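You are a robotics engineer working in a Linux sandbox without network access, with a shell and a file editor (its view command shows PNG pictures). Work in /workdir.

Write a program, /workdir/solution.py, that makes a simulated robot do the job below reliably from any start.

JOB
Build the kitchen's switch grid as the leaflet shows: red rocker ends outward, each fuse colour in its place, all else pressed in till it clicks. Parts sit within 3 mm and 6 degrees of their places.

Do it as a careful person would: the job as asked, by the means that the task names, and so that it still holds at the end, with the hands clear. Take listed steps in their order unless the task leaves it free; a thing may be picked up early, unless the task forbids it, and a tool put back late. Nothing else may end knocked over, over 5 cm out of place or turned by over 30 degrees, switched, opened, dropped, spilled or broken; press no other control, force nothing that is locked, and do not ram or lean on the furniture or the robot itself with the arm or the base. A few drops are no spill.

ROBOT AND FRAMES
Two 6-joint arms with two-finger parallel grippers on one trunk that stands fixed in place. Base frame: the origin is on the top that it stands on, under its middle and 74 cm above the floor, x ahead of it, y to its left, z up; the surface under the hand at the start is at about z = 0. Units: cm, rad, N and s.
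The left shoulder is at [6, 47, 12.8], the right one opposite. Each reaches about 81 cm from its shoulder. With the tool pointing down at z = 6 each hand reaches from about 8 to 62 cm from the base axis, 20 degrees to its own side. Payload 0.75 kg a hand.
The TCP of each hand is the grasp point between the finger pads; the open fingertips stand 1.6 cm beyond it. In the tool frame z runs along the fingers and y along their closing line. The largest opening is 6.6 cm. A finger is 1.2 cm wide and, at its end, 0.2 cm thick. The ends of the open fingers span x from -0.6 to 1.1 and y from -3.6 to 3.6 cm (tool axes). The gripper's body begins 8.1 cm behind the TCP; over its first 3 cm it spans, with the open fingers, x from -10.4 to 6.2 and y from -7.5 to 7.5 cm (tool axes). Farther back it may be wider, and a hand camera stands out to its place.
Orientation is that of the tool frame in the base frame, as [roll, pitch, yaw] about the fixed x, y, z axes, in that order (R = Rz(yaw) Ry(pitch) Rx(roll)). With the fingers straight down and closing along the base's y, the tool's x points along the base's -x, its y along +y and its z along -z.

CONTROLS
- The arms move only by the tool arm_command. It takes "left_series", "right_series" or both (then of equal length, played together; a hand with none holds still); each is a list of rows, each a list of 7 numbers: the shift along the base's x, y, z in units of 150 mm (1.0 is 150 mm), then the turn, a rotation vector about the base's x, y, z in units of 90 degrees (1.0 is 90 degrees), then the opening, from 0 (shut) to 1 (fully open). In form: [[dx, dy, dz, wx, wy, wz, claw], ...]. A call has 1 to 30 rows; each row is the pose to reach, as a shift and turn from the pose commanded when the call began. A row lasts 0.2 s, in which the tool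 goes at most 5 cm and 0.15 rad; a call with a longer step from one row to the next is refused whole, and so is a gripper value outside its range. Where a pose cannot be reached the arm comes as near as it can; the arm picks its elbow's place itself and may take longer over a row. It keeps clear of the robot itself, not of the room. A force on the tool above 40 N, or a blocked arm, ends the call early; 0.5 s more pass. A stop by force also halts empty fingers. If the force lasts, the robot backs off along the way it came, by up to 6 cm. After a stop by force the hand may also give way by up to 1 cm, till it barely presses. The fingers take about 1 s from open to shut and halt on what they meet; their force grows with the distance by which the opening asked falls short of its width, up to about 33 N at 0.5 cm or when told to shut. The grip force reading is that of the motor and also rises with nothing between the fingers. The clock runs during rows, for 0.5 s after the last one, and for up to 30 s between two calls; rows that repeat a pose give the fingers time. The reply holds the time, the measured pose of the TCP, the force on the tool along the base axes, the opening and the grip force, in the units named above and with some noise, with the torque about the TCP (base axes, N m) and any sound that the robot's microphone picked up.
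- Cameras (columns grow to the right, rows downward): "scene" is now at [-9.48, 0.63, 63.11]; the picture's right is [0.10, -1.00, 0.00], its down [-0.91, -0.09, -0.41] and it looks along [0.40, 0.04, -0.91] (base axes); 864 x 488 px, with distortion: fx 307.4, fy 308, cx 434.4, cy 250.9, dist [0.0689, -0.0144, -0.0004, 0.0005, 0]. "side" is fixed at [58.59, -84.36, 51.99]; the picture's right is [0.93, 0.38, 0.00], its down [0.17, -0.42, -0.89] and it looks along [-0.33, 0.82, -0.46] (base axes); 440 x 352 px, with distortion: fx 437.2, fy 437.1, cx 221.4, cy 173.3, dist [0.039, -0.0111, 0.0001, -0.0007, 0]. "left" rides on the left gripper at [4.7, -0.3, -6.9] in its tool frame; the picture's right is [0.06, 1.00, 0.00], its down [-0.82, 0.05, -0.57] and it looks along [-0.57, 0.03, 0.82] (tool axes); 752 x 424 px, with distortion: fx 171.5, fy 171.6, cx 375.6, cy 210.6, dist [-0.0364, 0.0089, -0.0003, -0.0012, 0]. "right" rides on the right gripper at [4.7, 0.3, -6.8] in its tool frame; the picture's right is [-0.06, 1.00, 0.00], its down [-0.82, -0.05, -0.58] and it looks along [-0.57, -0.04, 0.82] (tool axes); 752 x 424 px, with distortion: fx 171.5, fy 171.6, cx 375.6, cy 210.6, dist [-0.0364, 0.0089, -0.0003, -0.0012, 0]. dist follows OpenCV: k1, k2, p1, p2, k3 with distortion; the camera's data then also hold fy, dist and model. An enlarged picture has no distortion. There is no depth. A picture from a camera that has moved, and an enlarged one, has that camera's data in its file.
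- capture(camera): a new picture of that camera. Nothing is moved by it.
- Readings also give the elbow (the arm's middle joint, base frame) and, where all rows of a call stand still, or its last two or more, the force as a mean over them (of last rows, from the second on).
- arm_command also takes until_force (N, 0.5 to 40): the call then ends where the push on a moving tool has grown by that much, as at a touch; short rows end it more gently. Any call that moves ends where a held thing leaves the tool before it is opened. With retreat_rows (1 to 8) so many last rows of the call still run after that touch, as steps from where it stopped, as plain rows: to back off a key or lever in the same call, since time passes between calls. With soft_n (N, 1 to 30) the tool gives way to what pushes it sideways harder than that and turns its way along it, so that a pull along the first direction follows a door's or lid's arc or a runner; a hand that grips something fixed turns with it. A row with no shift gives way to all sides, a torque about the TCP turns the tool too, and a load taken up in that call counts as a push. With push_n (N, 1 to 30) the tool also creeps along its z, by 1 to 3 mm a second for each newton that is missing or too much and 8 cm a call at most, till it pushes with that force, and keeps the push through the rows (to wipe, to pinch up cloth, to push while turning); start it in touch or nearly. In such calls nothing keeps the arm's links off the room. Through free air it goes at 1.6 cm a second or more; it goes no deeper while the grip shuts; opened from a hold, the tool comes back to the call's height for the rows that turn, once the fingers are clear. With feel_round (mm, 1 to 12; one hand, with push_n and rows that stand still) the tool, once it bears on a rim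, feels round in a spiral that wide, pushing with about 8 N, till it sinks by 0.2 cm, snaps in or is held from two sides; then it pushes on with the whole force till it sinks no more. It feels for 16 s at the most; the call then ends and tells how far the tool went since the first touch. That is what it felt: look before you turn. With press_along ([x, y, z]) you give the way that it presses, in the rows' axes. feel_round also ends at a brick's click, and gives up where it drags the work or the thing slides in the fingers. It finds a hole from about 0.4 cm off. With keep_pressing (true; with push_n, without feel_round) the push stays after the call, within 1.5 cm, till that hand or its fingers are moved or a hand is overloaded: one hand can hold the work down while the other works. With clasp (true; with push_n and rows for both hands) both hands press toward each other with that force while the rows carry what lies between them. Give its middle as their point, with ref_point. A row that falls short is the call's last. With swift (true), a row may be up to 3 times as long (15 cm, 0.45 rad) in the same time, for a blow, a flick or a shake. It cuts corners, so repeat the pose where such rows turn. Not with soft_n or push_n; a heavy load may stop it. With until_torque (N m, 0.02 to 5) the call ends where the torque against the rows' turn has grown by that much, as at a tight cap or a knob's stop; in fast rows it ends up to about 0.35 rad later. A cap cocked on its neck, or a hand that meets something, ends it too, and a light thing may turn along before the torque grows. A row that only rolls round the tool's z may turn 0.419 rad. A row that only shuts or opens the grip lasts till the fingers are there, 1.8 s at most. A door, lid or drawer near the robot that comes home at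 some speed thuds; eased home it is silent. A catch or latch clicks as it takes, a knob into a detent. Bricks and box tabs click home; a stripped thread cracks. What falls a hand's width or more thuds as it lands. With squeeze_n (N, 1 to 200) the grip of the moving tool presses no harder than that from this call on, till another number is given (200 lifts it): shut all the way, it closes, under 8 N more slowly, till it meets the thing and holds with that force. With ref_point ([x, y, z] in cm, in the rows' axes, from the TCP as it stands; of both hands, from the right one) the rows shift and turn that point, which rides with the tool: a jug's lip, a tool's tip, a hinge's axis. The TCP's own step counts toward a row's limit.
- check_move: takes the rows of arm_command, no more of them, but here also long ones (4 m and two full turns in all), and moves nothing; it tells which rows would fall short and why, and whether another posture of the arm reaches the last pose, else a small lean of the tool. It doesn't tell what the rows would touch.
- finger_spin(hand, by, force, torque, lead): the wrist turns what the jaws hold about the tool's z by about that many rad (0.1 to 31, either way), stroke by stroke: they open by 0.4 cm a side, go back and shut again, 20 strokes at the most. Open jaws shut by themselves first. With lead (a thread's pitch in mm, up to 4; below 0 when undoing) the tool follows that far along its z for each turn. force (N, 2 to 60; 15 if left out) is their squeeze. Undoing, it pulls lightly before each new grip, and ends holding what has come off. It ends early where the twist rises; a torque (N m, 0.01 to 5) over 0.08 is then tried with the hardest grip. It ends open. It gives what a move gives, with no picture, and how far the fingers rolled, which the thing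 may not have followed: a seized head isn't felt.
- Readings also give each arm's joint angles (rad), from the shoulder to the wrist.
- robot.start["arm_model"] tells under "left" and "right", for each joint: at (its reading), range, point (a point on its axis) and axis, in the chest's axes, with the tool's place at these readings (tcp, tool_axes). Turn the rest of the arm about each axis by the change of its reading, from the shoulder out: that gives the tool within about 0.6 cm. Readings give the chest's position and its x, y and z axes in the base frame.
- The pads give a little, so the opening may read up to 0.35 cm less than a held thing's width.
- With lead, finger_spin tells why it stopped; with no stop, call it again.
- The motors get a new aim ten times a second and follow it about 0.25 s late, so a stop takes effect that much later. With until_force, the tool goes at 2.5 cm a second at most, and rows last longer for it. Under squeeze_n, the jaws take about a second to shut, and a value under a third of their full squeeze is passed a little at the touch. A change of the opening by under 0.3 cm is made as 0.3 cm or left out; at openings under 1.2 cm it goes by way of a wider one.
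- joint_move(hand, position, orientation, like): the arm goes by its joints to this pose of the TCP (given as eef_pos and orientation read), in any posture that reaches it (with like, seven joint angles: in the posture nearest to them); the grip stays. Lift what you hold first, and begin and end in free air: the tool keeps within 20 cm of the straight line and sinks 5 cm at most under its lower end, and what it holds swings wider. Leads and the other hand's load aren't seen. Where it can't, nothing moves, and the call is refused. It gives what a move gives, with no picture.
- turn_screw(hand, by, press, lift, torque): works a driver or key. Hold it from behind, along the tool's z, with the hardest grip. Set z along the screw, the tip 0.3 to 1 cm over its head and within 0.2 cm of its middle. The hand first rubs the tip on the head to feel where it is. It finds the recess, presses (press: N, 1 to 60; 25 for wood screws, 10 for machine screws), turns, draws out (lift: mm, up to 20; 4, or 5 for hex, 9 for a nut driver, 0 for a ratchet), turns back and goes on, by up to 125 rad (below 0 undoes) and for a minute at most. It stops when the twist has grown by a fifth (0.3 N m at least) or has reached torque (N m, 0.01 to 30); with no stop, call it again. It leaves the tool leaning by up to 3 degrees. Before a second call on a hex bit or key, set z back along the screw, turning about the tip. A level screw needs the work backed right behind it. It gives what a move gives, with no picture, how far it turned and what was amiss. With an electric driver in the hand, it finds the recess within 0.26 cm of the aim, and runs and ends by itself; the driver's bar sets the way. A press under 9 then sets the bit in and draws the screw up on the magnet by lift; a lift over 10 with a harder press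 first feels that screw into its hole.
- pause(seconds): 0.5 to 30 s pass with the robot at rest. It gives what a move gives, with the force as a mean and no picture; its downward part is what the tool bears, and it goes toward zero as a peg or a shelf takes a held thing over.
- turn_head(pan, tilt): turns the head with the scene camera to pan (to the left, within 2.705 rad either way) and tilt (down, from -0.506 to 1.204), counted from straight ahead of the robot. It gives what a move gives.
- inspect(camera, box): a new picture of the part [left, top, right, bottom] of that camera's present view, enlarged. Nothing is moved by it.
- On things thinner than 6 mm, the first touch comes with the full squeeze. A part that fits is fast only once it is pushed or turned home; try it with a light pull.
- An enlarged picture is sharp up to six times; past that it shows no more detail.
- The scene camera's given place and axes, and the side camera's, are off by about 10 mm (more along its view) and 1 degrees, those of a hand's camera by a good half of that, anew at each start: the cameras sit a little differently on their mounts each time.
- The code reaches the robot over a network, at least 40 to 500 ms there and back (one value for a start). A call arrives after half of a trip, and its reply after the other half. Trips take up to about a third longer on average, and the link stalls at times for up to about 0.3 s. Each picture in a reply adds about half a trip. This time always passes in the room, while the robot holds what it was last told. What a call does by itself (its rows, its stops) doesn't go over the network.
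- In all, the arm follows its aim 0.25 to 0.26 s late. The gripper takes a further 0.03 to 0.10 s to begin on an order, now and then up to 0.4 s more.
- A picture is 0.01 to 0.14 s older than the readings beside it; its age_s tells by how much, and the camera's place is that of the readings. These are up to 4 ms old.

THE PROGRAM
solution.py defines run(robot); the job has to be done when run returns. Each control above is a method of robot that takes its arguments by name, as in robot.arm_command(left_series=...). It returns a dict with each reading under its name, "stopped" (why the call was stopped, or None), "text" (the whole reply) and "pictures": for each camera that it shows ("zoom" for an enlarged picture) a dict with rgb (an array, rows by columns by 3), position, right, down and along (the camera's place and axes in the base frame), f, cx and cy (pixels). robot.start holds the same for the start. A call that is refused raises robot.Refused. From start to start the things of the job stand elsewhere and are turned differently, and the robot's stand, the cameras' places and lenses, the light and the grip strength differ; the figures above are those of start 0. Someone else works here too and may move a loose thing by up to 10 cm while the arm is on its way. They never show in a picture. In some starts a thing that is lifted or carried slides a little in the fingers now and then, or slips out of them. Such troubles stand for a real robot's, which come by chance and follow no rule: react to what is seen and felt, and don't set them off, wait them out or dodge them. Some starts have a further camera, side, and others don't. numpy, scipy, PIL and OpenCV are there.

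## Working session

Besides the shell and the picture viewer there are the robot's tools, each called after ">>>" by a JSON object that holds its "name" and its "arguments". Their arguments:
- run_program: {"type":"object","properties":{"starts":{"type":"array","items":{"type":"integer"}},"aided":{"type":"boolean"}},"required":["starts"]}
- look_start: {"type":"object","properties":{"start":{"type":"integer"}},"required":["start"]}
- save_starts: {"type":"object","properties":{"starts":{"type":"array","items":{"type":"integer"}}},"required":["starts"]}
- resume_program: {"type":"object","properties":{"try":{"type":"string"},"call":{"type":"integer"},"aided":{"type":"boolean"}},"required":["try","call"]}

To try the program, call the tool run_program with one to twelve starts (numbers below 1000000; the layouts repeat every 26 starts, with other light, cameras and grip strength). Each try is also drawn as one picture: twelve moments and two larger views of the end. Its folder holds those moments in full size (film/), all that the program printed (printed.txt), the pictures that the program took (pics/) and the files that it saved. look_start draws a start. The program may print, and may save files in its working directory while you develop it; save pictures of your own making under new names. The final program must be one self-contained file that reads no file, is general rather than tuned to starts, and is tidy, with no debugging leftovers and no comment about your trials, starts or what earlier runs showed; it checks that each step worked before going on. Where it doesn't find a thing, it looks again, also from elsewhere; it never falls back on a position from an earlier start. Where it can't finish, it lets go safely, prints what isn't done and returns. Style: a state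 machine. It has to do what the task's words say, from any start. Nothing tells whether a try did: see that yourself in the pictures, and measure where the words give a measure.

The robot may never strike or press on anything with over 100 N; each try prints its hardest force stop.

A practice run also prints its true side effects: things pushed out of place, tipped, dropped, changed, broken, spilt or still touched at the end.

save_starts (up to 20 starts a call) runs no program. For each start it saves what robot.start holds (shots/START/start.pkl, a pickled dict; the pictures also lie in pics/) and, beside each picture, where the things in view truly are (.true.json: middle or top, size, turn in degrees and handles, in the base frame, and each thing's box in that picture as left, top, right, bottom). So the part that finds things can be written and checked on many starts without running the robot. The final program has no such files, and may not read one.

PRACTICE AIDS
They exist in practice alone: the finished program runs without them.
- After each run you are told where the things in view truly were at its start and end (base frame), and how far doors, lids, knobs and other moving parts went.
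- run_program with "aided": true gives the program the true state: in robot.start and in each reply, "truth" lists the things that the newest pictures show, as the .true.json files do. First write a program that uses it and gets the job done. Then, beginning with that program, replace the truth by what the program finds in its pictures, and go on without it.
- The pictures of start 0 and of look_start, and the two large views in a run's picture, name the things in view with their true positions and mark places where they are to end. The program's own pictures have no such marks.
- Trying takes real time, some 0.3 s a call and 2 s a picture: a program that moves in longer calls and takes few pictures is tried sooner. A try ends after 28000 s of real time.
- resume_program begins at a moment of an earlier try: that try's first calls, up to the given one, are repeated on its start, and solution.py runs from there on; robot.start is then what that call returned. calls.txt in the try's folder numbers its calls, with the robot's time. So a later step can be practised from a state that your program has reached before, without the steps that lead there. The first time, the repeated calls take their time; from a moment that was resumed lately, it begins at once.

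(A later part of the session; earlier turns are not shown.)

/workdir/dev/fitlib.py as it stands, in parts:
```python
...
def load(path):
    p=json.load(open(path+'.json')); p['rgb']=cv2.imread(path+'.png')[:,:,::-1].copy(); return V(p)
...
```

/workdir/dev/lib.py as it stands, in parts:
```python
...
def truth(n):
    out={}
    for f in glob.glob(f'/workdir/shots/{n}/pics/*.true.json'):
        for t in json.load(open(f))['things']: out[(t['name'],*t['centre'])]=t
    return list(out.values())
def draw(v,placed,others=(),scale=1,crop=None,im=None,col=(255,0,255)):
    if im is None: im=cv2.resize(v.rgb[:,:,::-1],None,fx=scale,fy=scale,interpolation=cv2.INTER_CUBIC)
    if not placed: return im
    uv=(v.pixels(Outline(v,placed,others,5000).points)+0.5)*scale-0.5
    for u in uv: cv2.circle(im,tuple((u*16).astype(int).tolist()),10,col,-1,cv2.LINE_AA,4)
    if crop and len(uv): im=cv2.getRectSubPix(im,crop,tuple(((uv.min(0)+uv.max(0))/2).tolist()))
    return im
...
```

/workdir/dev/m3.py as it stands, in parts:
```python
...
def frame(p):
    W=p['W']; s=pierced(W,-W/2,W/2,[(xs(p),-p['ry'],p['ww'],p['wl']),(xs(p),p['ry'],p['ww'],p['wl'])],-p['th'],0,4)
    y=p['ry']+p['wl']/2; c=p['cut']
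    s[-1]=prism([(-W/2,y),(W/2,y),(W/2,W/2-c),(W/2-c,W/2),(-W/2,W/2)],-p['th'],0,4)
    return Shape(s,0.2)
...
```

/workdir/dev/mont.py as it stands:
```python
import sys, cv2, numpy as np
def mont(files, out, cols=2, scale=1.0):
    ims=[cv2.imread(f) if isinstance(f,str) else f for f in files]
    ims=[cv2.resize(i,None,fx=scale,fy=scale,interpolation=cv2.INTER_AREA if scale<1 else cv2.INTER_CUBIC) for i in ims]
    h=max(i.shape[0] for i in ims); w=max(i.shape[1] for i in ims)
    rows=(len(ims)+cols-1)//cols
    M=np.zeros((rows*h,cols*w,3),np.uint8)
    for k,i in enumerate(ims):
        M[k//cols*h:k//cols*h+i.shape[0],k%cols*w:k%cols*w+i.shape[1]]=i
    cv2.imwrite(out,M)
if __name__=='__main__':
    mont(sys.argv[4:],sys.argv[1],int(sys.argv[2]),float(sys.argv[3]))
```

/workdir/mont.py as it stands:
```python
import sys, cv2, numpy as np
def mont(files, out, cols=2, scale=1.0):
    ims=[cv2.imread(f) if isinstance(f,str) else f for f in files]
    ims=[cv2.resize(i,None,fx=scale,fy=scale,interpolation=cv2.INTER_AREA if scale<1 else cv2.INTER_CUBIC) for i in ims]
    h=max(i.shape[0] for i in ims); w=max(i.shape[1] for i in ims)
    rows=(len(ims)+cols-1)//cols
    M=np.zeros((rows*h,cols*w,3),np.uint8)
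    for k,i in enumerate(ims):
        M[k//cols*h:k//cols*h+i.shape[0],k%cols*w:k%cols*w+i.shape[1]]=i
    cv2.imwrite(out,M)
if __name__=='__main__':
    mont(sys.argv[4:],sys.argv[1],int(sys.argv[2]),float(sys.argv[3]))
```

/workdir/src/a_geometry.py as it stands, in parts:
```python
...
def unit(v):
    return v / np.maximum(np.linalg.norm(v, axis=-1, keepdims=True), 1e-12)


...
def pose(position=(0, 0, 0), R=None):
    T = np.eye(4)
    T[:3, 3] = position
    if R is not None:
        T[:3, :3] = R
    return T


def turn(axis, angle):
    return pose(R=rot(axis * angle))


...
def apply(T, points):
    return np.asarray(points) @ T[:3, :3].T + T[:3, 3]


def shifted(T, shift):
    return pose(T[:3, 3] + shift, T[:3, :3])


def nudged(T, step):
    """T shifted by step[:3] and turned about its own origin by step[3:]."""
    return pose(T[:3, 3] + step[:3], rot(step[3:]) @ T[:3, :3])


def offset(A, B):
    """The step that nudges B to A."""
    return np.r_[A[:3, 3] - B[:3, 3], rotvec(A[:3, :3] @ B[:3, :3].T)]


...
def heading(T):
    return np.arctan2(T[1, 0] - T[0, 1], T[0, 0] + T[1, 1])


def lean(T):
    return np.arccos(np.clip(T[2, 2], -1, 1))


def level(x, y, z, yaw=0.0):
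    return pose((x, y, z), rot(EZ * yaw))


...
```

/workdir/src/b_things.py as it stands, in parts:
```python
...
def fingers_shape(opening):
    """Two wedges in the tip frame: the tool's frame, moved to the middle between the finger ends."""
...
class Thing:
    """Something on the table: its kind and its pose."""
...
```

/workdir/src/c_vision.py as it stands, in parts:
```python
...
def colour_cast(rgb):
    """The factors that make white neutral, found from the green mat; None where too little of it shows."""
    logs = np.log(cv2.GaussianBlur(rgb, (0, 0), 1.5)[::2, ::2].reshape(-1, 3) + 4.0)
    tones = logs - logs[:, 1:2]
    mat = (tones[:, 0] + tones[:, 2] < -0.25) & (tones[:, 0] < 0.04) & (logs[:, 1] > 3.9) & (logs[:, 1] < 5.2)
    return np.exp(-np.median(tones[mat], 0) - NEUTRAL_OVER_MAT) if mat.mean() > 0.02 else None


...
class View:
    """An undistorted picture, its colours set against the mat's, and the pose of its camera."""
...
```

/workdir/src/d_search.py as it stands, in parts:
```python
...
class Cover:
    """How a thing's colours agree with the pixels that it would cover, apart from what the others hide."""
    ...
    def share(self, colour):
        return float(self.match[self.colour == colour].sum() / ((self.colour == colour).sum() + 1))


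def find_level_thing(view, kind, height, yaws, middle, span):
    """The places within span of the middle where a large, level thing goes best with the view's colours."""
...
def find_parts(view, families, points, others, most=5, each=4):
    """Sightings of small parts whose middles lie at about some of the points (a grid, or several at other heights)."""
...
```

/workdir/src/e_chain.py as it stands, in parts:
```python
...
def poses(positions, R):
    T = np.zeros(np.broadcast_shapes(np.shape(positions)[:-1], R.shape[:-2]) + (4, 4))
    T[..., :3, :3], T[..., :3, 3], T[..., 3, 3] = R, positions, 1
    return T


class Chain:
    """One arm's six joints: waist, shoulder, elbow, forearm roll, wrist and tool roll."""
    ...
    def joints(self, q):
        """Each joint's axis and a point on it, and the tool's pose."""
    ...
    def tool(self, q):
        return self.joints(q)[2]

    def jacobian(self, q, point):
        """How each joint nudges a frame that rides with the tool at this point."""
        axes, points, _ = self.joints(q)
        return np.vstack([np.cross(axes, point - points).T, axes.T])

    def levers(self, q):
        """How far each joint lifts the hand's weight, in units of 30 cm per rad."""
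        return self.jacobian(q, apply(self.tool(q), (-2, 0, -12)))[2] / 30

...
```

```bash
cd /workdir; cat > src/f_arm.py <<'E'


# ---------------------------------------------------------------- one arm with its camera

class Trouble(Exception):
    """A step did not work out."""


def camera_pose(picture):
    axes = np.array([picture['right'], picture['down'], picture['along']]).T
    return pose(picture['position'], Rotation.from_matrix(axes).as_matrix())


def enlarge(robot, camera, direction, f):
    """An enlarged picture of about this focal length, centred on a direction in the camera's axes."""
    whole = robot.start['pictures'][camera]
    size = np.array(whole['rgb'].shape[1::-1])
    half = size / 2 * min(whole['f'] / f, 1)
    middle = np.clip(whole['f'] * direction[:2] / max(direction[2], 0.1) + (whole['cx'], whole['cy']), half, size - half)
    return robot.inspect(camera=camera, box=[int(v) for v in (*(middle - half), *(middle + half))])['pictures']['zoom']


class Calibration:
    """A Kalman filter from joint readings to the true pose of the finger tips.

    It holds the joints' offsets, their yield under the hand's weight, their play, and nudges of base and tip."""

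    TIP = pose((0.35, 0, 1.6))
    SPREAD = np.array([[0.02, 0.015, 0.015, 0.04, 0.04, 0.04], [1e-4, 0.006, 0.006, 0.012, 0.012, 1e-4],
                       [0.002, 0.002, 0.002, 0.004, 0.004, 0.004], [1.5, 1.5, 0.2, 0.003, 0.003, 0.003],
                       [0.25, 0.1, 0.15, 0.012, 0.012, 0.012]])
    NOISE = np.array([0.02, 0.02, 0.02, 0.0015, 0.0015, 0.0015])

    def __init__(self, chain):
        self.chain = chain
        self.values = np.zeros((5, 6))
        self.covariance = np.diag(self.SPREAD.ravel() ** 2)

    def offsets(self, q):
        return self.values[0] + self.values[1] * self.chain.levers(q) + self.values[2]

    def tip(self, q):
        return nudged(np.eye(4), self.values[3]) @ self.chain.tool(q + self.offsets(q)) @ nudged(self.TIP, self.values[4])

    def rough_angles(self, tips):
        tools = inv(nudged(np.eye(4), self.values[3])) @ tips @ inv(nudged(self.TIP, self.values[4]))
        return self.chain.angles(tools) - self.values[0]

    def angles(self, tip):
        q = self.rough_angles(tip)
        return q + self.values[0] - self.offsets(q)

    def travelled(self, angle):
        """What was learnt about the play fades as the joints turn."""
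        kept = np.ones((5, 6))
        kept[2] = np.exp(-0.05 - angle / 0.6)
        self.values *= kept
        kept = kept.ravel()
        self.covariance = self.covariance * np.outer(kept, kept) + np.diag((1 - kept ** 2) * self.SPREAD.ravel() ** 2)

    def slopes(self, q, point):
        tip = self.tip(q)
        J = self.chain.jacobian(q + self.offsets(q), point - self.values[3, :3])
        base, hand = (np.block([[R, np.cross(R.T, point - origin).T], [np.zeros((3, 3)), R]])
                      for R, origin in ((np.eye(3), self.values[3, :3]), (tip[:3, :3], tip[:3, 3])))
        return np.hstack([J, J * self.chain.levers(q), J, base, hand])

    def doubt(self, q, point):
        H = self.slopes(q, point)
        return H @ self.covariance @ H.T

    def learn(self, q, mount, seen, information):
        """Takes in where a picture shows the camera to be."""
        information = information - information @ np.linalg.solve(information + np.diag(self.NOISE ** -2), information)
        start = self.values.copy()
        for _ in range(2):
            H = self.slopes(q, seen[:3, 3])
            gain = self.covariance @ H.T @ np.linalg.solve(information @ H @ self.covariance @ H.T + np.eye(6), information)
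            miss = offset(seen, self.tip(q) @ mount) + H @ (self.values - start).ravel()
            self.values = start + (gain @ miss).reshape(5, 6)
        self.covariance = self.covariance - gain @ H @ self.covariance
        self.covariance = (self.covariance + self.covariance.T) / 2


class Arm:
    """Moves the finger tips to poses in the world, allowing for the sag, friction and softness of the joints."""

    SAG = np.array([0, -0.007, -0.002, 0, -0.002, 0])
    SAG_BY_LEVER = np.array([0, 0.007, 0.0045, 0.016, 0.026, 0])
    FRICTION = np.array([0.005, 0.0088, 0.0078, 0.0026, 0.002, 0.0045])
    STIFFNESS = np.array([2500, 9000, 11000, 2500, 3000, 800])     # N cm per rad
    FULL_OPENING = 6.68
    FAST, CALM, SLOW = (8.0, 0.28), (3.0, 0.09), (0.8, 0.04)       # cm and rad a row

    def __init__(self, robot, hand):
        self.robot, self.hand, self.side = robot, hand, 1 if hand == 'left' else -1
        self.chain = Chain(robot.start['arm_model'][hand], np.array(robot.start['chest position']))
        self.calibration = Calibration(self.chain)
        self.read(robot.start)
        self.lens = inv(self.chain.tool(self.q)) @ camera_pose(robot.start['pictures'][hand])
        self.mount = inv(Calibration.TIP) @ self.lens
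        self.cast = colour_cast(robot.start['pictures'][hand]['rgb'])
        self.claw, self.held, self.clicked = 1.0, None, False
        self.forget_aim()

    @property
    def tip(self):
        return self.calibration.tip(self.q)

    def read(self, reply):
        R = Rotation.from_euler('xyz', reply[self.hand + '_orientation']).as_matrix()
        self.q = self.chain.angles(pose(reply[self.hand + '_eef_pos'], R))
        self.width, self.force = reply[self.hand + '_grip_width'], np.array(reply[self.hand + '_ft_force'])

    def sag(self, q):
        return self.SAG + self.SAG_BY_LEVER * self.chain.levers(q)

    def yielding(self, q, force):
        return self.chain.jacobian(q, apply(self.chain.tool(q), Calibration.TIP[:3, 3]))[:3].T @ force / self.STIFFNESS

    def forget_aim(self):
        """The commanded pose is not reported, so it is estimated: here anew, and after each free move better."""
        self.aim = self.q + self.sag(self.q) + self.yielding(self.q, -self.force)
        self.aim_variance = np.full(6, 0.02 ** 2)

    def observe_aim(self, before):
        step = self.q - before
        lag = self.aim - self.q - self.sag(self.q)
        moved = np.abs(step) > 0.004
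        miss = lag - np.where(moved, self.FRICTION * np.sign(step), np.clip(lag, -1.4 * self.FRICTION, 1.4 * self.FRICTION))
        self.aim_variance += (0.002 * min(np.abs(step).max(), 1.5)) ** 2 + 1e-7
        gain = np.where(moved | (miss != 0), self.aim_variance / (self.aim_variance + 0.003 ** 2), 0)
        self.aim = self.aim - gain * miss
        self.aim_variance *= 1 - gain

    def can_reach(self, tips, margin=0.0):
        """Which tip poses keep the joints off their limits, the elbow bent and the wrist out of line."""
        q = self.calibration.rough_angles(tips)
        inside = (q > self.chain.limits[:, 0] + 0.08 + margin) & (q < self.chain.limits[:, 1] - 0.08 - margin)
        return inside.all(-1) & (q[..., 2] > 0.25 + 2 * margin) & (q[..., 4] > 0.25 + margin)

    def stretch(self, a, b, pace):
        """Tool poses, one a row, from one set of joint angles to another; the tool keeps to a straight line."""
        start, end = self.chain.tool(a), self.chain.tool(b)
        for count in itertools.count(max(1, int(np.linalg.norm(end[:3, 3] - start[:3, 3]) / pace[0]))):
            shares = np.arange(count + 1) / count
            shares = shares * shares * (3 - 2 * shares) if pace == self.FAST else shares
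            way = [pose(start[:3, 3] + s * (end[:3, 3] - start[:3, 3]), self.chain.tool(a + s * (b - a))[:3, :3]) for s in shares]
            if (np.array([gap(u, v) for u, v in zip(way, way[1:])]) < 1.45 * np.array(pace)).all():
                return way[1:]

    def move(self, *steps, pace=CALM, force=None, touching=False, hold=0):
        """Goes through steps, each a pose of the tips or an opening in cm; force is the push meant at the poses."""
        rows, aim, q, before = [], self.aim, self.q, self.q
        for step in steps:
            if np.ndim(step):
                goal = self.calibration.angles(step)
                target = goal + self.sag(goal) + self.FRICTION * np.tanh((goal - q) / 0.003)
                target += 0 if force is None else self.yielding(goal, force)
                rows += [(T, self.claw) for T in self.stretch(aim, target, pace)]
                aim, q = target, goal
            else:
                self.claw = min(step / self.FULL_OPENING, 1.0)
                rows.append((self.chain.tool(aim), self.claw))
        rows += rows[-1:] * (hold + (pace == self.FAST))
        try:
            self.play(rows, pace == self.FAST)
        finally:
            self.calibration.travelled(np.abs(self.q - before).max())
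        if force is None and not touching:
            self.observe_aim(before)

    def play(self, rows, swift):
        while rows:
            start = self.chain.tool(self.aim)
            steps = [offset(T, start) for T, _ in rows[:30]]
            count = next((k for k, step in enumerate(steps) if np.linalg.norm(step[3:]) > 3.05), len(steps))
            count = next((k for k in range(1, count) if np.linalg.norm(steps[k][3:] - steps[k - 1][3:]) > 1), count)
            series = [[*(step[:3] / 15).tolist(), *(step[3:] / (np.pi / 2)).tolist(), float(claw)]
                      for step, (_, claw) in zip(steps[:count], rows)]
            reply = self.robot.arm_command(**{self.hand + '_series': series}, swift=swift)
            self.read(reply)
            self.clicked |= 'click' in reply['text']
            self.aim, rows = self.chain.angles(rows[count - 1][0]), rows[count:]
            if reply['stopped']:
                self.forget_aim()
                raise Trouble(f'the {self.hand} arm was stopped: {reply["stopped"]}')

    def look(self, point=(0, 0, 3), zoom=2.0):
        """A view from the hand's camera, centred on a point in the tip frame."""
        picture = enlarge(self.robot, self.hand, apply(inv(self.mount), point), zoom * self.robot.start['pictures'][self.hand]['f'])
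        self.q = self.chain.angles(camera_pose(picture) @ inv(self.lens))
        if self.cast is None:
            self.cast = colour_cast(picture['rgb'])
        return View(picture, self.tip @ self.mount, np.ones(3) if self.cast is None else self.cast)

    def in_view(self):
        """The fingers and what they hold, as (shape, pose) pairs."""
        held = [] if self.held is None else [(self.held.shape, self.tip @ self.held.T)]
        return [(fingers_shape(round(self.width, 2)), self.tip), *held]

    def find_fingers(self):
        """Measures how the camera sits on the hand, from the outline of the open fingers."""
        view = self.look((0, 0, -1), 1.6)
        view.T, shape = self.mount, fingers_shape(round(self.width, 2))
        spread = (1, 1, 1, 0.004, 0.004, 0.004)
        starts = [pose(shift) for shift in itertools.product((-0.9, 0, 0.9), (-1.2, -0.4, 0.4, 1.2), (-0.7, 0.7))]
        fit = max((Fit(view, [(shape, T)], T, (), (18, 10, 6, 3), spread, 150) for T in starts), key=lambda f: f.support)
        fit = Fit(view, [(shape, fit.T)], fit.T, (), (3, 2, 2), spread)
        print('fingers', self.hand, offset(fit.T, np.eye(4)).round(3), round(fit.support, 2))  # dev
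        if fit.support > 0.3:
            self.mount = inv(fit.T) @ self.mount
        return fit.support > 0.3
E
cat > src/g_world.py <<'E'


# ---------------------------------------------------------------- what is known about the table

class Relief:
    """The height of everything over the table, on a fine grid."""

    STEP, CORNER, SIZE = 0.125, np.array([-20.0, -80.0]), (800, 1280)

    def __init__(self, placed):
        self.heights = np.zeros(self.SIZE, np.float32)
        solids = [apply(T, solid.corners) for shape, T in placed for solid in shape.solids]
        for corners in sorted(solids, key=lambda c: c[:, 2].max()):
            cells = ((corners[:, :2] - self.CORNER) / self.STEP * 16).astype(np.int32)[:, ::-1].copy()
            cv2.fillConvexPoly(self.heights, cv2.convexHull(cells), float(corners[:, 2].max()), shift=4)
        self.grown = {0: self.heights}

    def at(self, points, margin=0):
        """The greatest height within a margin of the points, or for a negative margin the least."""
        if margin not in self.grown:
            width = 2 * int(round(abs(margin) / self.STEP)) + 1
            kernel = cv2.getStructuringElement(cv2.MORPH_ELLIPSE if width < 16 else cv2.MORPH_RECT, (width, width))
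            self.grown[margin] = (cv2.dilate if margin > 0 else cv2.erode)(self.heights, kernel)
        cells = np.clip(((points[..., :2] - self.CORNER) / self.STEP + 0.5).astype(int), 0, np.array(self.SIZE) - 1)
        return self.grown[margin][cells[..., 0], cells[..., 1]]


def rested(thing, eye, relief):
    """The thing slid along the line of sight till it touches what is under it."""
    sight = unit(thing.middle - eye)
    shifts = np.arange(-5, 5, 0.05)[:, None] * sight
    points = apply(thing.T, thing.shape.corners) + shifts[:, None]
    touching = (points[..., 2] < relief.at(points, -0.3)).any(1)
    return shifted(thing.T, shifts[touching.argmax() if touching.any() else -1])


class World:
    """The things on the table, in the frame of the levelled scene camera."""

    # Height, middle of the search, and the turns that look different from afar.
    LARGE = {'housing': (0, (30, 0), (0, 90)), 'switch board': (0, (32, 27), (-106, -73)),
             'fuse board': (0, (32, -25), (-106, -73)), 'frame': (2.9, (36, 27), (0, 90)), 'plate': (2.7, (36, -25), (0, 90))}
    TILES = list(itertools.product((17.0, 41.0), (-36.0, 0.0, 36.0)))

    def __init__(self, robot):
        self.robot, self.cast = robot, colour_cast(robot.start['pictures']['scene']['rgb'])
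        self.large, self.loose, self.seated, self.fixtures = {}, [], {}, []
        self.camera = None

    @property
    def housing(self):
        return self.large['housing']

    def landmarks(self):
        return [*self.large.values(), *self.seated.values()]

    def relief(self, without=None):
        return Relief([thing for thing in [*self.landmarks(), *self.loose, *self.fixtures] if thing is not without])

    def scene_view(self, point=None, f=1150):
        direction = EZ if point is None else apply(inv(self.camera), point)
        picture = enlarge(self.robot, 'scene', direction, f)
        if self.camera is None:
            self.camera = camera_pose(picture)
        return View(picture, self.camera, self.cast)

    def find_large(self, view, kind, others=()):
        """The best fit of a large thing near its usual place, turned the way that its key or windows show."""
        height, middle, turns = self.LARGE[kind]
        shape, fits = SHAPES[kind], []
        for guess in find_level_thing(view, kind, height, np.radians(np.arange(*turns, 4)), np.array(middle), 17)[:2]:
            for quarter in range(1 if 'board' in kind else 4):
                T = guess @ turn(EZ, quarter * np.pi / 2)
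                spread = (2, 2, 0.3 if self.large else 2, 0.02, 0.02, 0.1)
                fit = Fit(view, [(shape, T)], T, others, (12, 8, 5, 3, 2, 2), spread, 600)
                cover = Cover(view, Thing(kind, fit.T), others, 110)
                fits.append((fit.support + 0.3 * (cover.share(GOLD) + cover.share(HOLE)), fit))
        return max(fits, key=lambda entry: entry[0])[1]

    def level_camera(self, sightings):
        """Corrects the scene camera so that the large things, given as (thing, fit) pairs, lie level at their heights."""
        pivot = pose((30, 0, 0))
        information, pull = np.diag([1e6, 1e6, 0.3, 3e3, 3e3, 1e6]), np.zeros(6)
        for thing, fit in sightings:
            flat = level(*fit.T[:2, 3], self.LARGE[thing.kind][0], heading(fit.T))
            weight = np.linalg.inv(np.linalg.inv(fit.information + np.eye(6) * 1e-3)[2:5, 2:5] + np.diag([0.04, 0.003, 0.003]) ** 2)
            H = np.block([[np.eye(3), np.cross(np.eye(3), fit.T[:3, 3] - pivot[:3, 3]).T], [np.zeros((3, 3)), np.eye(3)]])[2:5]
            information, pull = information + H.T @ weight @ H, pull + H.T @ weight @ offset(flat, fit.T)[2:5]
        correction = nudged(pivot, np.linalg.solve(information, pull)) @ inv(pivot)
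        self.camera = correction @ self.camera
        for thing, fit in sightings:
            thing.T = correction @ fit.T

    def lay_flat(self, view, thing):
        T = level(*thing.T[:2, 3], self.LARGE[thing.kind][0], heading(thing.T))
        others = [other for other in self.landmarks() if other is not thing]
        fit = Fit(view, [(thing.shape, T)], T, others, (6, 4, 2, 2), (1, 1, 0.002, 1e-4, 1e-4, 0.1))
        thing.T = fit.T
        return fit.support

    def map_table(self):
        """Finds the boards, housing, frame and plate, and levels the scene camera by them."""
        view = self.scene_view(f=640)
        self.large = {}
        for kind in self.LARGE:
            view.T = self.camera
            fit = self.find_large(view, kind, self.landmarks())
            if fit.support < 0.15:
                raise Trouble(f'the {kind} is not to be seen')
            self.large[kind] = Thing(kind, fit.T)
            if kind == 'housing':
                self.level_camera([(self.housing, fit)])
        groups = [('switch board', 'frame'), ('housing',), ('fuse board', 'plate')]
        views = [self.scene_view(self.large[group[0]].middle + (2, 0, 0), 1250) for group in groups]
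        pairs = [(view, self.large[kind]) for view, group in zip(views, groups) for kind in group]
        for reaches in ((10, 6, 3, 2), (3, 2)):
            sightings = []
            for view, thing in pairs:
                view.T = self.camera
                others = [other for other in self.landmarks() if other is not thing]
                sightings.append((thing, Fit(view, [thing], thing.T, others, reaches, (1, 1, 1, 0.02, 0.02, 0.05))))
            self.level_camera(sightings)
        for view, thing in pairs:
            view.T = self.camera
            support = self.lay_flat(view, thing)
            print(thing.kind, thing.T[:3, 3].round(2), np.degrees(heading(thing.T)).round(1), round(support, 2))  # dev

    def parts_in(self, view, middle, half, families):
        """Sightings of small parts within a rectangle of the table, each set down on what is under it."""
        axes = [np.arange(m - h, m + h, 0.33) for m, h in zip(middle, half)]
        points = np.stack(np.meshgrid(*axes, [0.0]), -1).reshape(-1, 3)
        relief = Relief(self.landmarks())
        points[:, 2] = np.minimum(relief.at(points), BOARD_TOP) + 1.3
        points = points[Relief(self.fixtures).at(points) < 1]
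        sightings = find_parts(view, families, points, [*self.landmarks(), *self.fixtures])
        for sighting in sightings:
            sighting.T = rested(sighting, view.T[:3, 3], relief)
        return sightings


def distinct(sightings, least):
    """The good sightings, without those that lie where a better one does."""
    kept = []
    for sighting in sorted(sightings, key=lambda s: -s.score):
        room = [(sighting.shape.radius + other.shape.radius) * 0.42 - np.linalg.norm((sighting.middle - other.middle)[:2]) for other in kept]
        if sighting.quality > least and max(room, default=-1) < 0:
            kept.append(sighting)
    return kept
E
cat >> dev/lib.py <<'E'
class Logged:
    """wraps the robot and keeps calls and replies (without the pixels)"""
    def __init__(s,robot): s._r=robot; s.start=robot.start; s.Refused=robot.Refused; s.log=[]; s.t=robot.start.get('time_s',0)
    def __getattr__(s,name):
        def call(**k):
            r=getattr(s._r,name)(**k); q=dict(r); s.t=r.get('time_s',s.t)
            if r.get('pictures'): q['pictures']={c:{**p,'rgb':cv2.imencode('.png',p['rgb'],[cv2.IMWRITE_PNG_COMPRESSION,1])[1]} for c,p in r['pictures'].items()}
            s.log.append(dict(name=name,args=k,reply=q)); return r
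        return call
    def save(s): pickle.dump(dict(start=s.start,log=s.log),open('log.pkl','wb'))
class End(BaseException): pass
class Replay:
    class Refused(Exception): pass
    def __init__(s,run):
        d=pickle.load(open(f'/workdir/runs/{run}/log.pkl','rb')); s.start=d['start']; s.log=d['log']; s.i=0; s.t=0
    def __getattr__(s,name):
        def call(**k):
            if s.i>=len(s.log): raise End('log ends')
            l=s.log[s.i]
            if l['name']!=name: raise End(f'call {s.i}: {name} but log has {l["name"]}')
            s.i+=1; r=dict(l['reply']); s.t=r.get('time_s',s.t)
            if r.get('pictures'): r['pictures']={c:{**p,'rgb':cv2.imdecode(p['rgb'],1)} for c,p in r['pictures'].items()}
            return r
        return call
E
cat > dev/s2.py <<'E'
from lib import *
cv2.setNumThreads(1)
NAME={'switch module':'switch','fuse holder':'holder','cable grommet':'grommet','fuse carrier':'fuse'}
ims=[];stats={}
for n in (7,8,10,13):
    st,V=views(f'007_start{n}',['survey']); W=pickle.load(open('cal.pkl','rb'))[n][1]
    class R: start=st
    w=World(R); w.large={k:Thing(k,T) for k,T in W}; w.camera=V[0].T
    pairs=[(V[k],w.large[kind]) for k,kind in ((0,'switch board'),(0,'frame'),(2,'housing'),(1,'fuse board'),(1,'plate'))]
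    for reaches in ((16,10,6,3,2),(6,4,2),(3,2)):
        S=[]
        for v,t in pairs: v.T=w.camera; S.append((t,Fit(v,[t],t.T,[o for o in w.landmarks() if o is not t],reaches,(1,1,1,.02,.02,.05))))
        w.level_camera(S)
    for v,t in pairs: v.T=w.camera; s=w.lay_flat(v,t)
    tr=truth(n); sh=[t['centre'] for t in tr if 'housing' in t['name']][0]-w.housing.middle; sh[2]=0
    for v,mid in ((V[0],(30,26)),(V[1],(30,-26))):
        t0=time.process_time(); found=distinct(w.parts_in(v,mid,(19,24),FAMILIES),0.3); print(n,'time',round(time.process_time()-t0,2))
        for s in found:
            t=min((t for t in tr if t['name'] in NAME),key=lambda t:np.linalg.norm(t['centre']-s.middle-sh))
            print('  %-10s q%.2f sup%.2f tilt %3d'%(s.kind,s.quality,s.fit.support,np.degrees(lean(s.T))),'|',NAME[t['name']],t['tilt'],(s.middle+sh-t['centre']).round(1))
        ims.append(draw(v,found,w.landmarks()))
mont(ims[:4],'/workdir/v/a.png',2,1)
E
cd dev; OMP_NUM_THREADS=1 python s2.py
```

```text
7 time 2.2
  switch     q1.41 sup0.67 tilt  86 | switch 86 [0. 0. 0.]
  switch     q1.28 sup0.54 tilt  87 | switch 86 [ 0.1  0.1 -0. ]
  switch     q1.23 sup0.49 tilt  88 | switch 86 [0.1 0.  0.1]
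  switch     q1.24 sup0.52 tilt  53 | switch 53 [0.1 0.  0.1]
  black fuse q0.97 sup0.04 tilt 130 | switch 86 [-12.7  14.1  -0.6]
  black fuse q0.97 sup0.07 tilt  68 | switch 86 [-12.2  15.9  -1.2]
7 time 1.43
  holder     q1.35 sup0.62 tilt  94 | holder 93 [-0.   0.  -0.1]
  holder     q1.29 sup0.57 tilt  87 | holder 86 [-0.1  0.   0. ]
  holder     q1.23 sup0.56 tilt  87 | holder 86 [-0.   0.1  0. ]
  holder     q1.07 sup0.35 tilt  73 | holder 86 [-0.4  0.3  0.7]
  red fuse   q1.13 sup0.48 tilt   1 | fuse 0 [-0.   0.1 -0. ]
  black fuse q0.98 sup0.17 tilt  80 | fuse 0 [-6.5 -7.4 -1.8]
  black fuse q1.07 sup0.49 tilt  85 | fuse 86 [-0.1  0.   0.1]
  brown fuse q0.87 sup0.53 tilt   4 | fuse 0 [-0.  0.  0.]
  black fuse q0.89 sup0.07 tilt  21 | fuse 0 [-7.9 -5.7 -1.1]
  black fuse q0.81 sup0.20 tilt 104 | holder 86 [-1.5  1.8  0.4]
  brown fuse q0.76 sup0.35 tilt   3 | fuse 0 [-0.1  0.1  0. ]
8 time 0.99
  switch     q1.41 sup0.66 tilt  88 | switch 86 [-0.1 -0.1  0. ]
  switch     q1.37 sup0.65 tilt  90 | switch 89 [-0.2 -0.1 -0. ]
  switch     q1.27 sup0.55 tilt   3 | switch 0 [-0.2 -0.   0.1]
  holder     q1.04 sup0.31 tilt  22 | switch 53 [14.5  1.7  0.4]
  black fuse q0.97 sup0.04 tilt  39 | grommet 0 [-7.2  5.8 -0.4]
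  black fuse q0.97 sup0.03 tilt  74 | grommet 0 [-6.8  8.1 -1. ]
  black fuse q0.95 sup0.11 tilt  97 | fuse 0 [14.7 11.9 -0.8]
  black fuse q0.83 sup0.11 tilt 112 | grommet 0 [ 23.7 -14.   -0.3]
8 time 1.28
  switch     q0.96 sup0.22 tilt  34 | holder 111 [ 8.6 -8.2  1.1]
  holder     q0.89 sup0.09 tilt  13 | holder 111 [ 11.4 -13.4   0.4]
  holder     q0.89 sup0.06 tilt 105 | holder 111 [ 11.4 -10.3   0.8]
  black fuse q1.05 sup0.12 tilt 110 | holder 111 [  7.2 -14.   -0.2]
  black fuse q1.05 sup0.13 tilt  77 | holder 111 [ -1.  -12.1  -0.5]
  black fuse q1.04 sup0.11 tilt  77 | holder 111 [ -3.5 -12.2  -0.5]
  black fuse q1.01 sup0.09 tilt 117 | holder 83 [-9.4 -9.2 -0.6]
  grommet    q1.04 sup0.10 tilt  64 | holder 111 [  0.5 -13.7  -0.5]
  red fuse   q1.07 sup0.40 tilt   3 | fuse 0 [-0.4  0.1  1.2]
  brown fuse q0.54 sup0.19 tilt  62 | fuse 0 [ 0.8 -0.8 -0.3]
  brown fuse q0.58 sup0.26 tilt  23 | fuse 0 [-0.4 -0.   1.3]
10 time 1.01
  switch     q1.32 sup0.57 tilt  87 | switch 86 [-0. -0.  0.]
  switch     q1.39 sup0.64 tilt  86 | switch 86 [-0.  0. -0.]
  switch     q1.17 sup0.50 tilt  87 | switch 86 [-0.1 -0.   0. ]
  switch     q1.06 sup0.43 tilt  88 | switch 86 [ 0.1  0.2 -0.2]
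  black fuse q0.99 sup0.12 tilt 129 | switch 86 [-13.2   2.4  -0.4]
  black fuse q0.96 sup0.04 tilt 140 | switch 86 [-12.2  -0.1  -0.3]
  grommet    q1.01 sup0.12 tilt  53 | switch 86 [-11.4   1.9  -1.3]
  grommet    q1.00 sup0.12 tilt  51 | switch 86 [-11.4   3.1  -1.3]
10 time 1.42
  holder     q1.02 sup0.20 tilt  39 | holder 86 [  3.8 -11.7   0.2]
  holder     q0.96 sup0.14 tilt  46 | holder 86 [  5.6 -13.8   0.2]
  switch     q0.99 sup0.17 tilt  21 | holder 86 [  7.3 -12.   -0.1]
  holder     q0.88 sup0.03 tilt  76 | holder 86 [  7.4 -15.8  -0.5]
  black fuse q1.04 sup0.16 tilt  82 | fuse 86 [ -7.  -15.6  -0. ]
  black fuse q0.99 sup0.08 tilt  85 | holder 86 [  3.5 -18.3  -1.6]
  black fuse q0.99 sup0.08 tilt 107 | fuse 86 [ -4.8 -16.2   0.8]
  black fuse q0.98 sup0.05 tilt 139 | fuse 86 [-16.2 -12.2   1.2]
  red fuse   q1.25 sup0.55 tilt  87 | fuse 86 [-0.2  0.   0.1]
  brown fuse q0.88 sup0.47 tilt  92 | fuse 86 [-0.1 -0.   0.2]
  grommet    q1.03 sup0.16 tilt  54 | fuse 86 [ -0.5 -13.7   0.2]
  grommet    q0.97 sup0.09 tilt  18 | fuse 86 [-16.9 -10.9   0. ]
  brown fuse q0.85 sup0.46 tilt  13 | fuse 0 [-0.  -0.   0.1]
  brown fuse q0.43 sup0.26 tilt  66 | fuse 0 [ 1.8 -1.1 -0.4]
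13 time 0.94
  switch     q1.47 sup0.73 tilt  86 | switch 86 [0.3 0.1 0. ]
  switch     q1.30 sup0.53 tilt 102 | switch 100 [ 0.2  0.1 -0. ]
  switch     q1.33 sup0.63 tilt  84 | switch 84 [0.2 0.1 0. ]
  switch     q1.24 sup0.54 tilt  96 | switch 96 [ 0.3  0.  -0.1]
  black fuse q1.00 sup0.06 tilt 141 | switch 86 [-8.1  2.3 -0.3]
  black fuse q0.99 sup0.04 tilt 136 | switch 86 [-8.7 -0.2 -0.3]
  black fuse q1.00 sup0.09 tilt 136 | switch 86 [-7.   3.8 -0.5]
  grommet    q1.04 sup0.14 tilt  51 | switch 86 [-6.9  0.6 -1.3]
13 time 1.29
  holder     q0.99 sup0.20 tilt  27 | fuse 0 [  1.2 -12.   -0.5]
  holder     q0.88 sup0.11 tilt   7 | fuse 0 [  3.  -20.6  -1. ]
  holder     q0.87 sup0.12 tilt  89 | fuse 0 [  3.3 -17.2  -1.4]
  holder     q0.85 sup0.01 tilt  97 | fuse 0 [  2.9 -14.3  -0.3]
  black fuse q1.05 sup0.11 tilt  86 | holder 84 [ -9.  -15.1  -1. ]
  black fuse q1.04 sup0.10 tilt 124 | holder 84 [ -3.4 -13.7   0.1]
  black fuse q1.04 sup0.11 tilt  70 | holder 84 [ -0.3 -14.1  -0.5]
  grommet    q1.14 sup0.22 tilt  60 | holder 84 [ -2.  -16.2  -0.6]
  grommet    q1.12 sup0.19 tilt  52 | holder 84 [ -3.8 -15.4  -0.7]
  brown fuse q0.78 sup0.47 tilt  85 | fuse 86 [-0.1 -0.1  0.1]
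  red fuse   q1.09 sup0.44 tilt   0 | fuse 0 [-0.3  0.1  0. ]
  brown fuse q0.80 sup0.50 tilt   0 | fuse 0 [-0.4 -0.1 -0. ]
```

View /workdir/v/a.png

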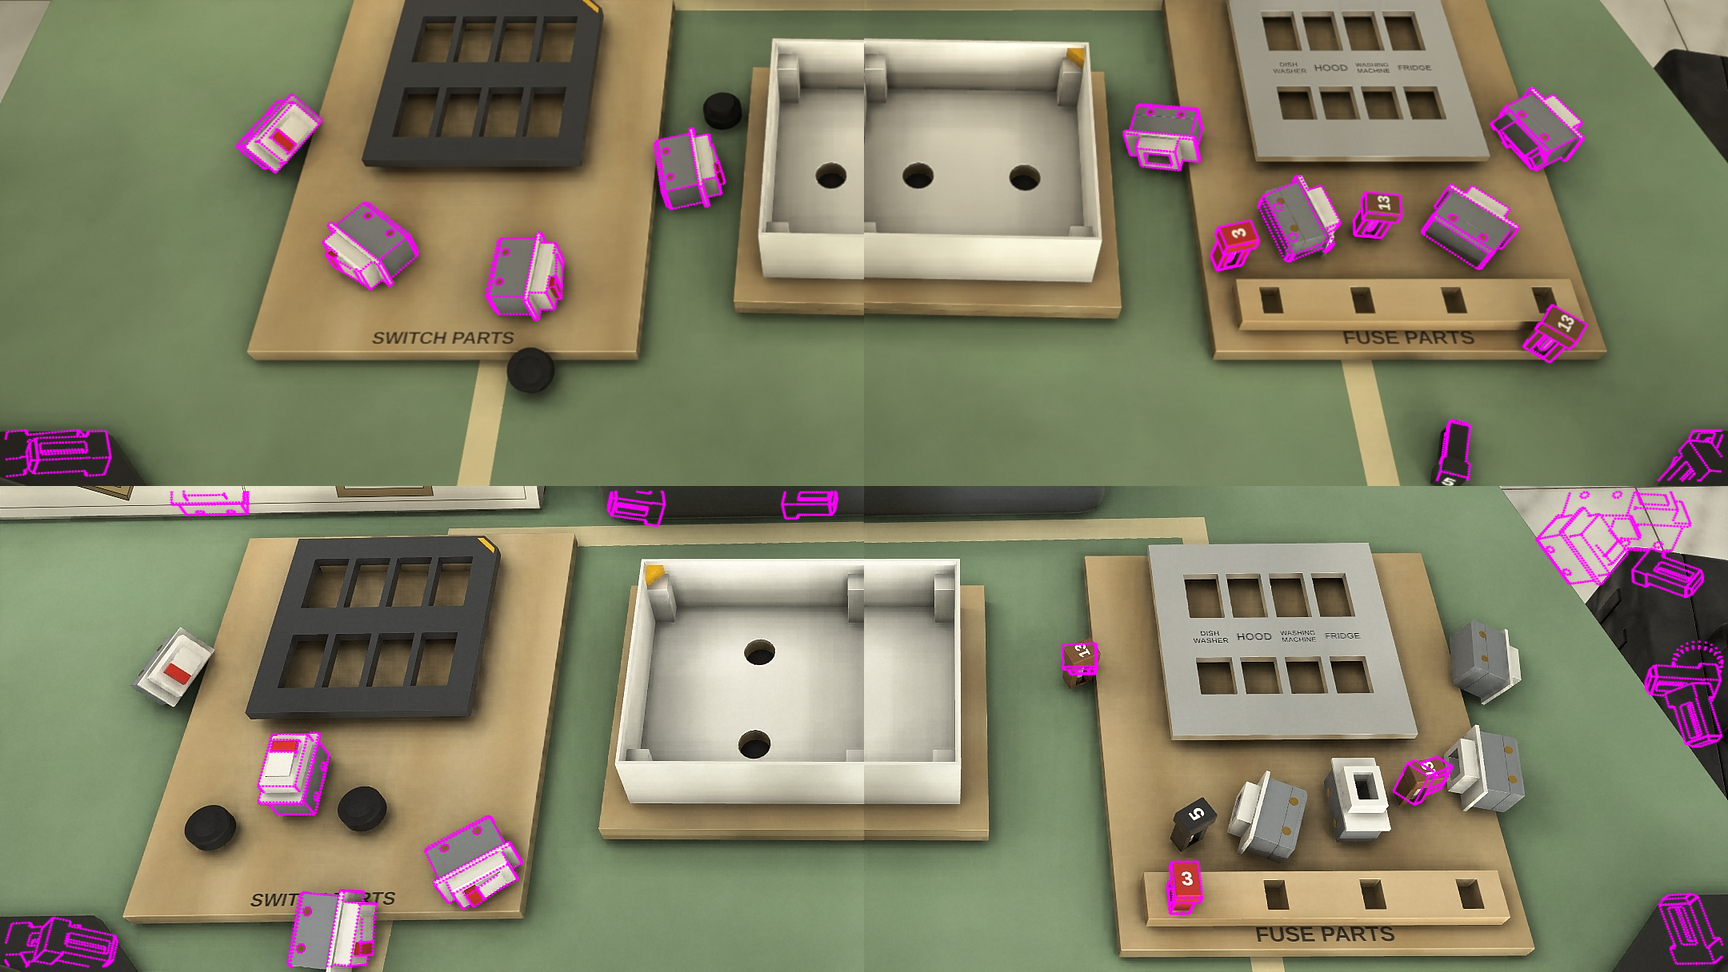

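```bash
cd /workdir; ls; wc -l src/*.py dev/*.py
```

```text
dev
mont.py
pics
runs
shots
solution.py
src
start0
v
  179 src/a_geometry.py
  112 src/b_things.py
  187 src/c_vision.py
  178 src/d_search.py
   67 src/e_chain.py
  213 src/f_arm.py
  148 src/g_world.py
   17 dev/an1.py
   30 dev/an2.py
   21 dev/an3.py
   11 dev/an4.py
   18 dev/an5.py
   27 dev/an6.py
   12 dev/b0.py
   20 dev/b1.py
   14 dev/c1.py
   11 dev/f0.py
   17 dev/f1.py
    6 dev/f2.py
   95 dev/fitlib.py
   14 dev/g1.py
   42 dev/k1.py
   28 dev/k2.py
   22 dev/kin0.py
   87 dev/lib.py
   46 dev/lib0.py
   25 dev/m1.py
   23 dev/m2.py
   29 dev/m3.py
   32 dev/m4.py
   23 dev/m5.py
   12 dev/mont.py
   12 dev/s1.py
   22 dev/s2.py
 1800 total
```

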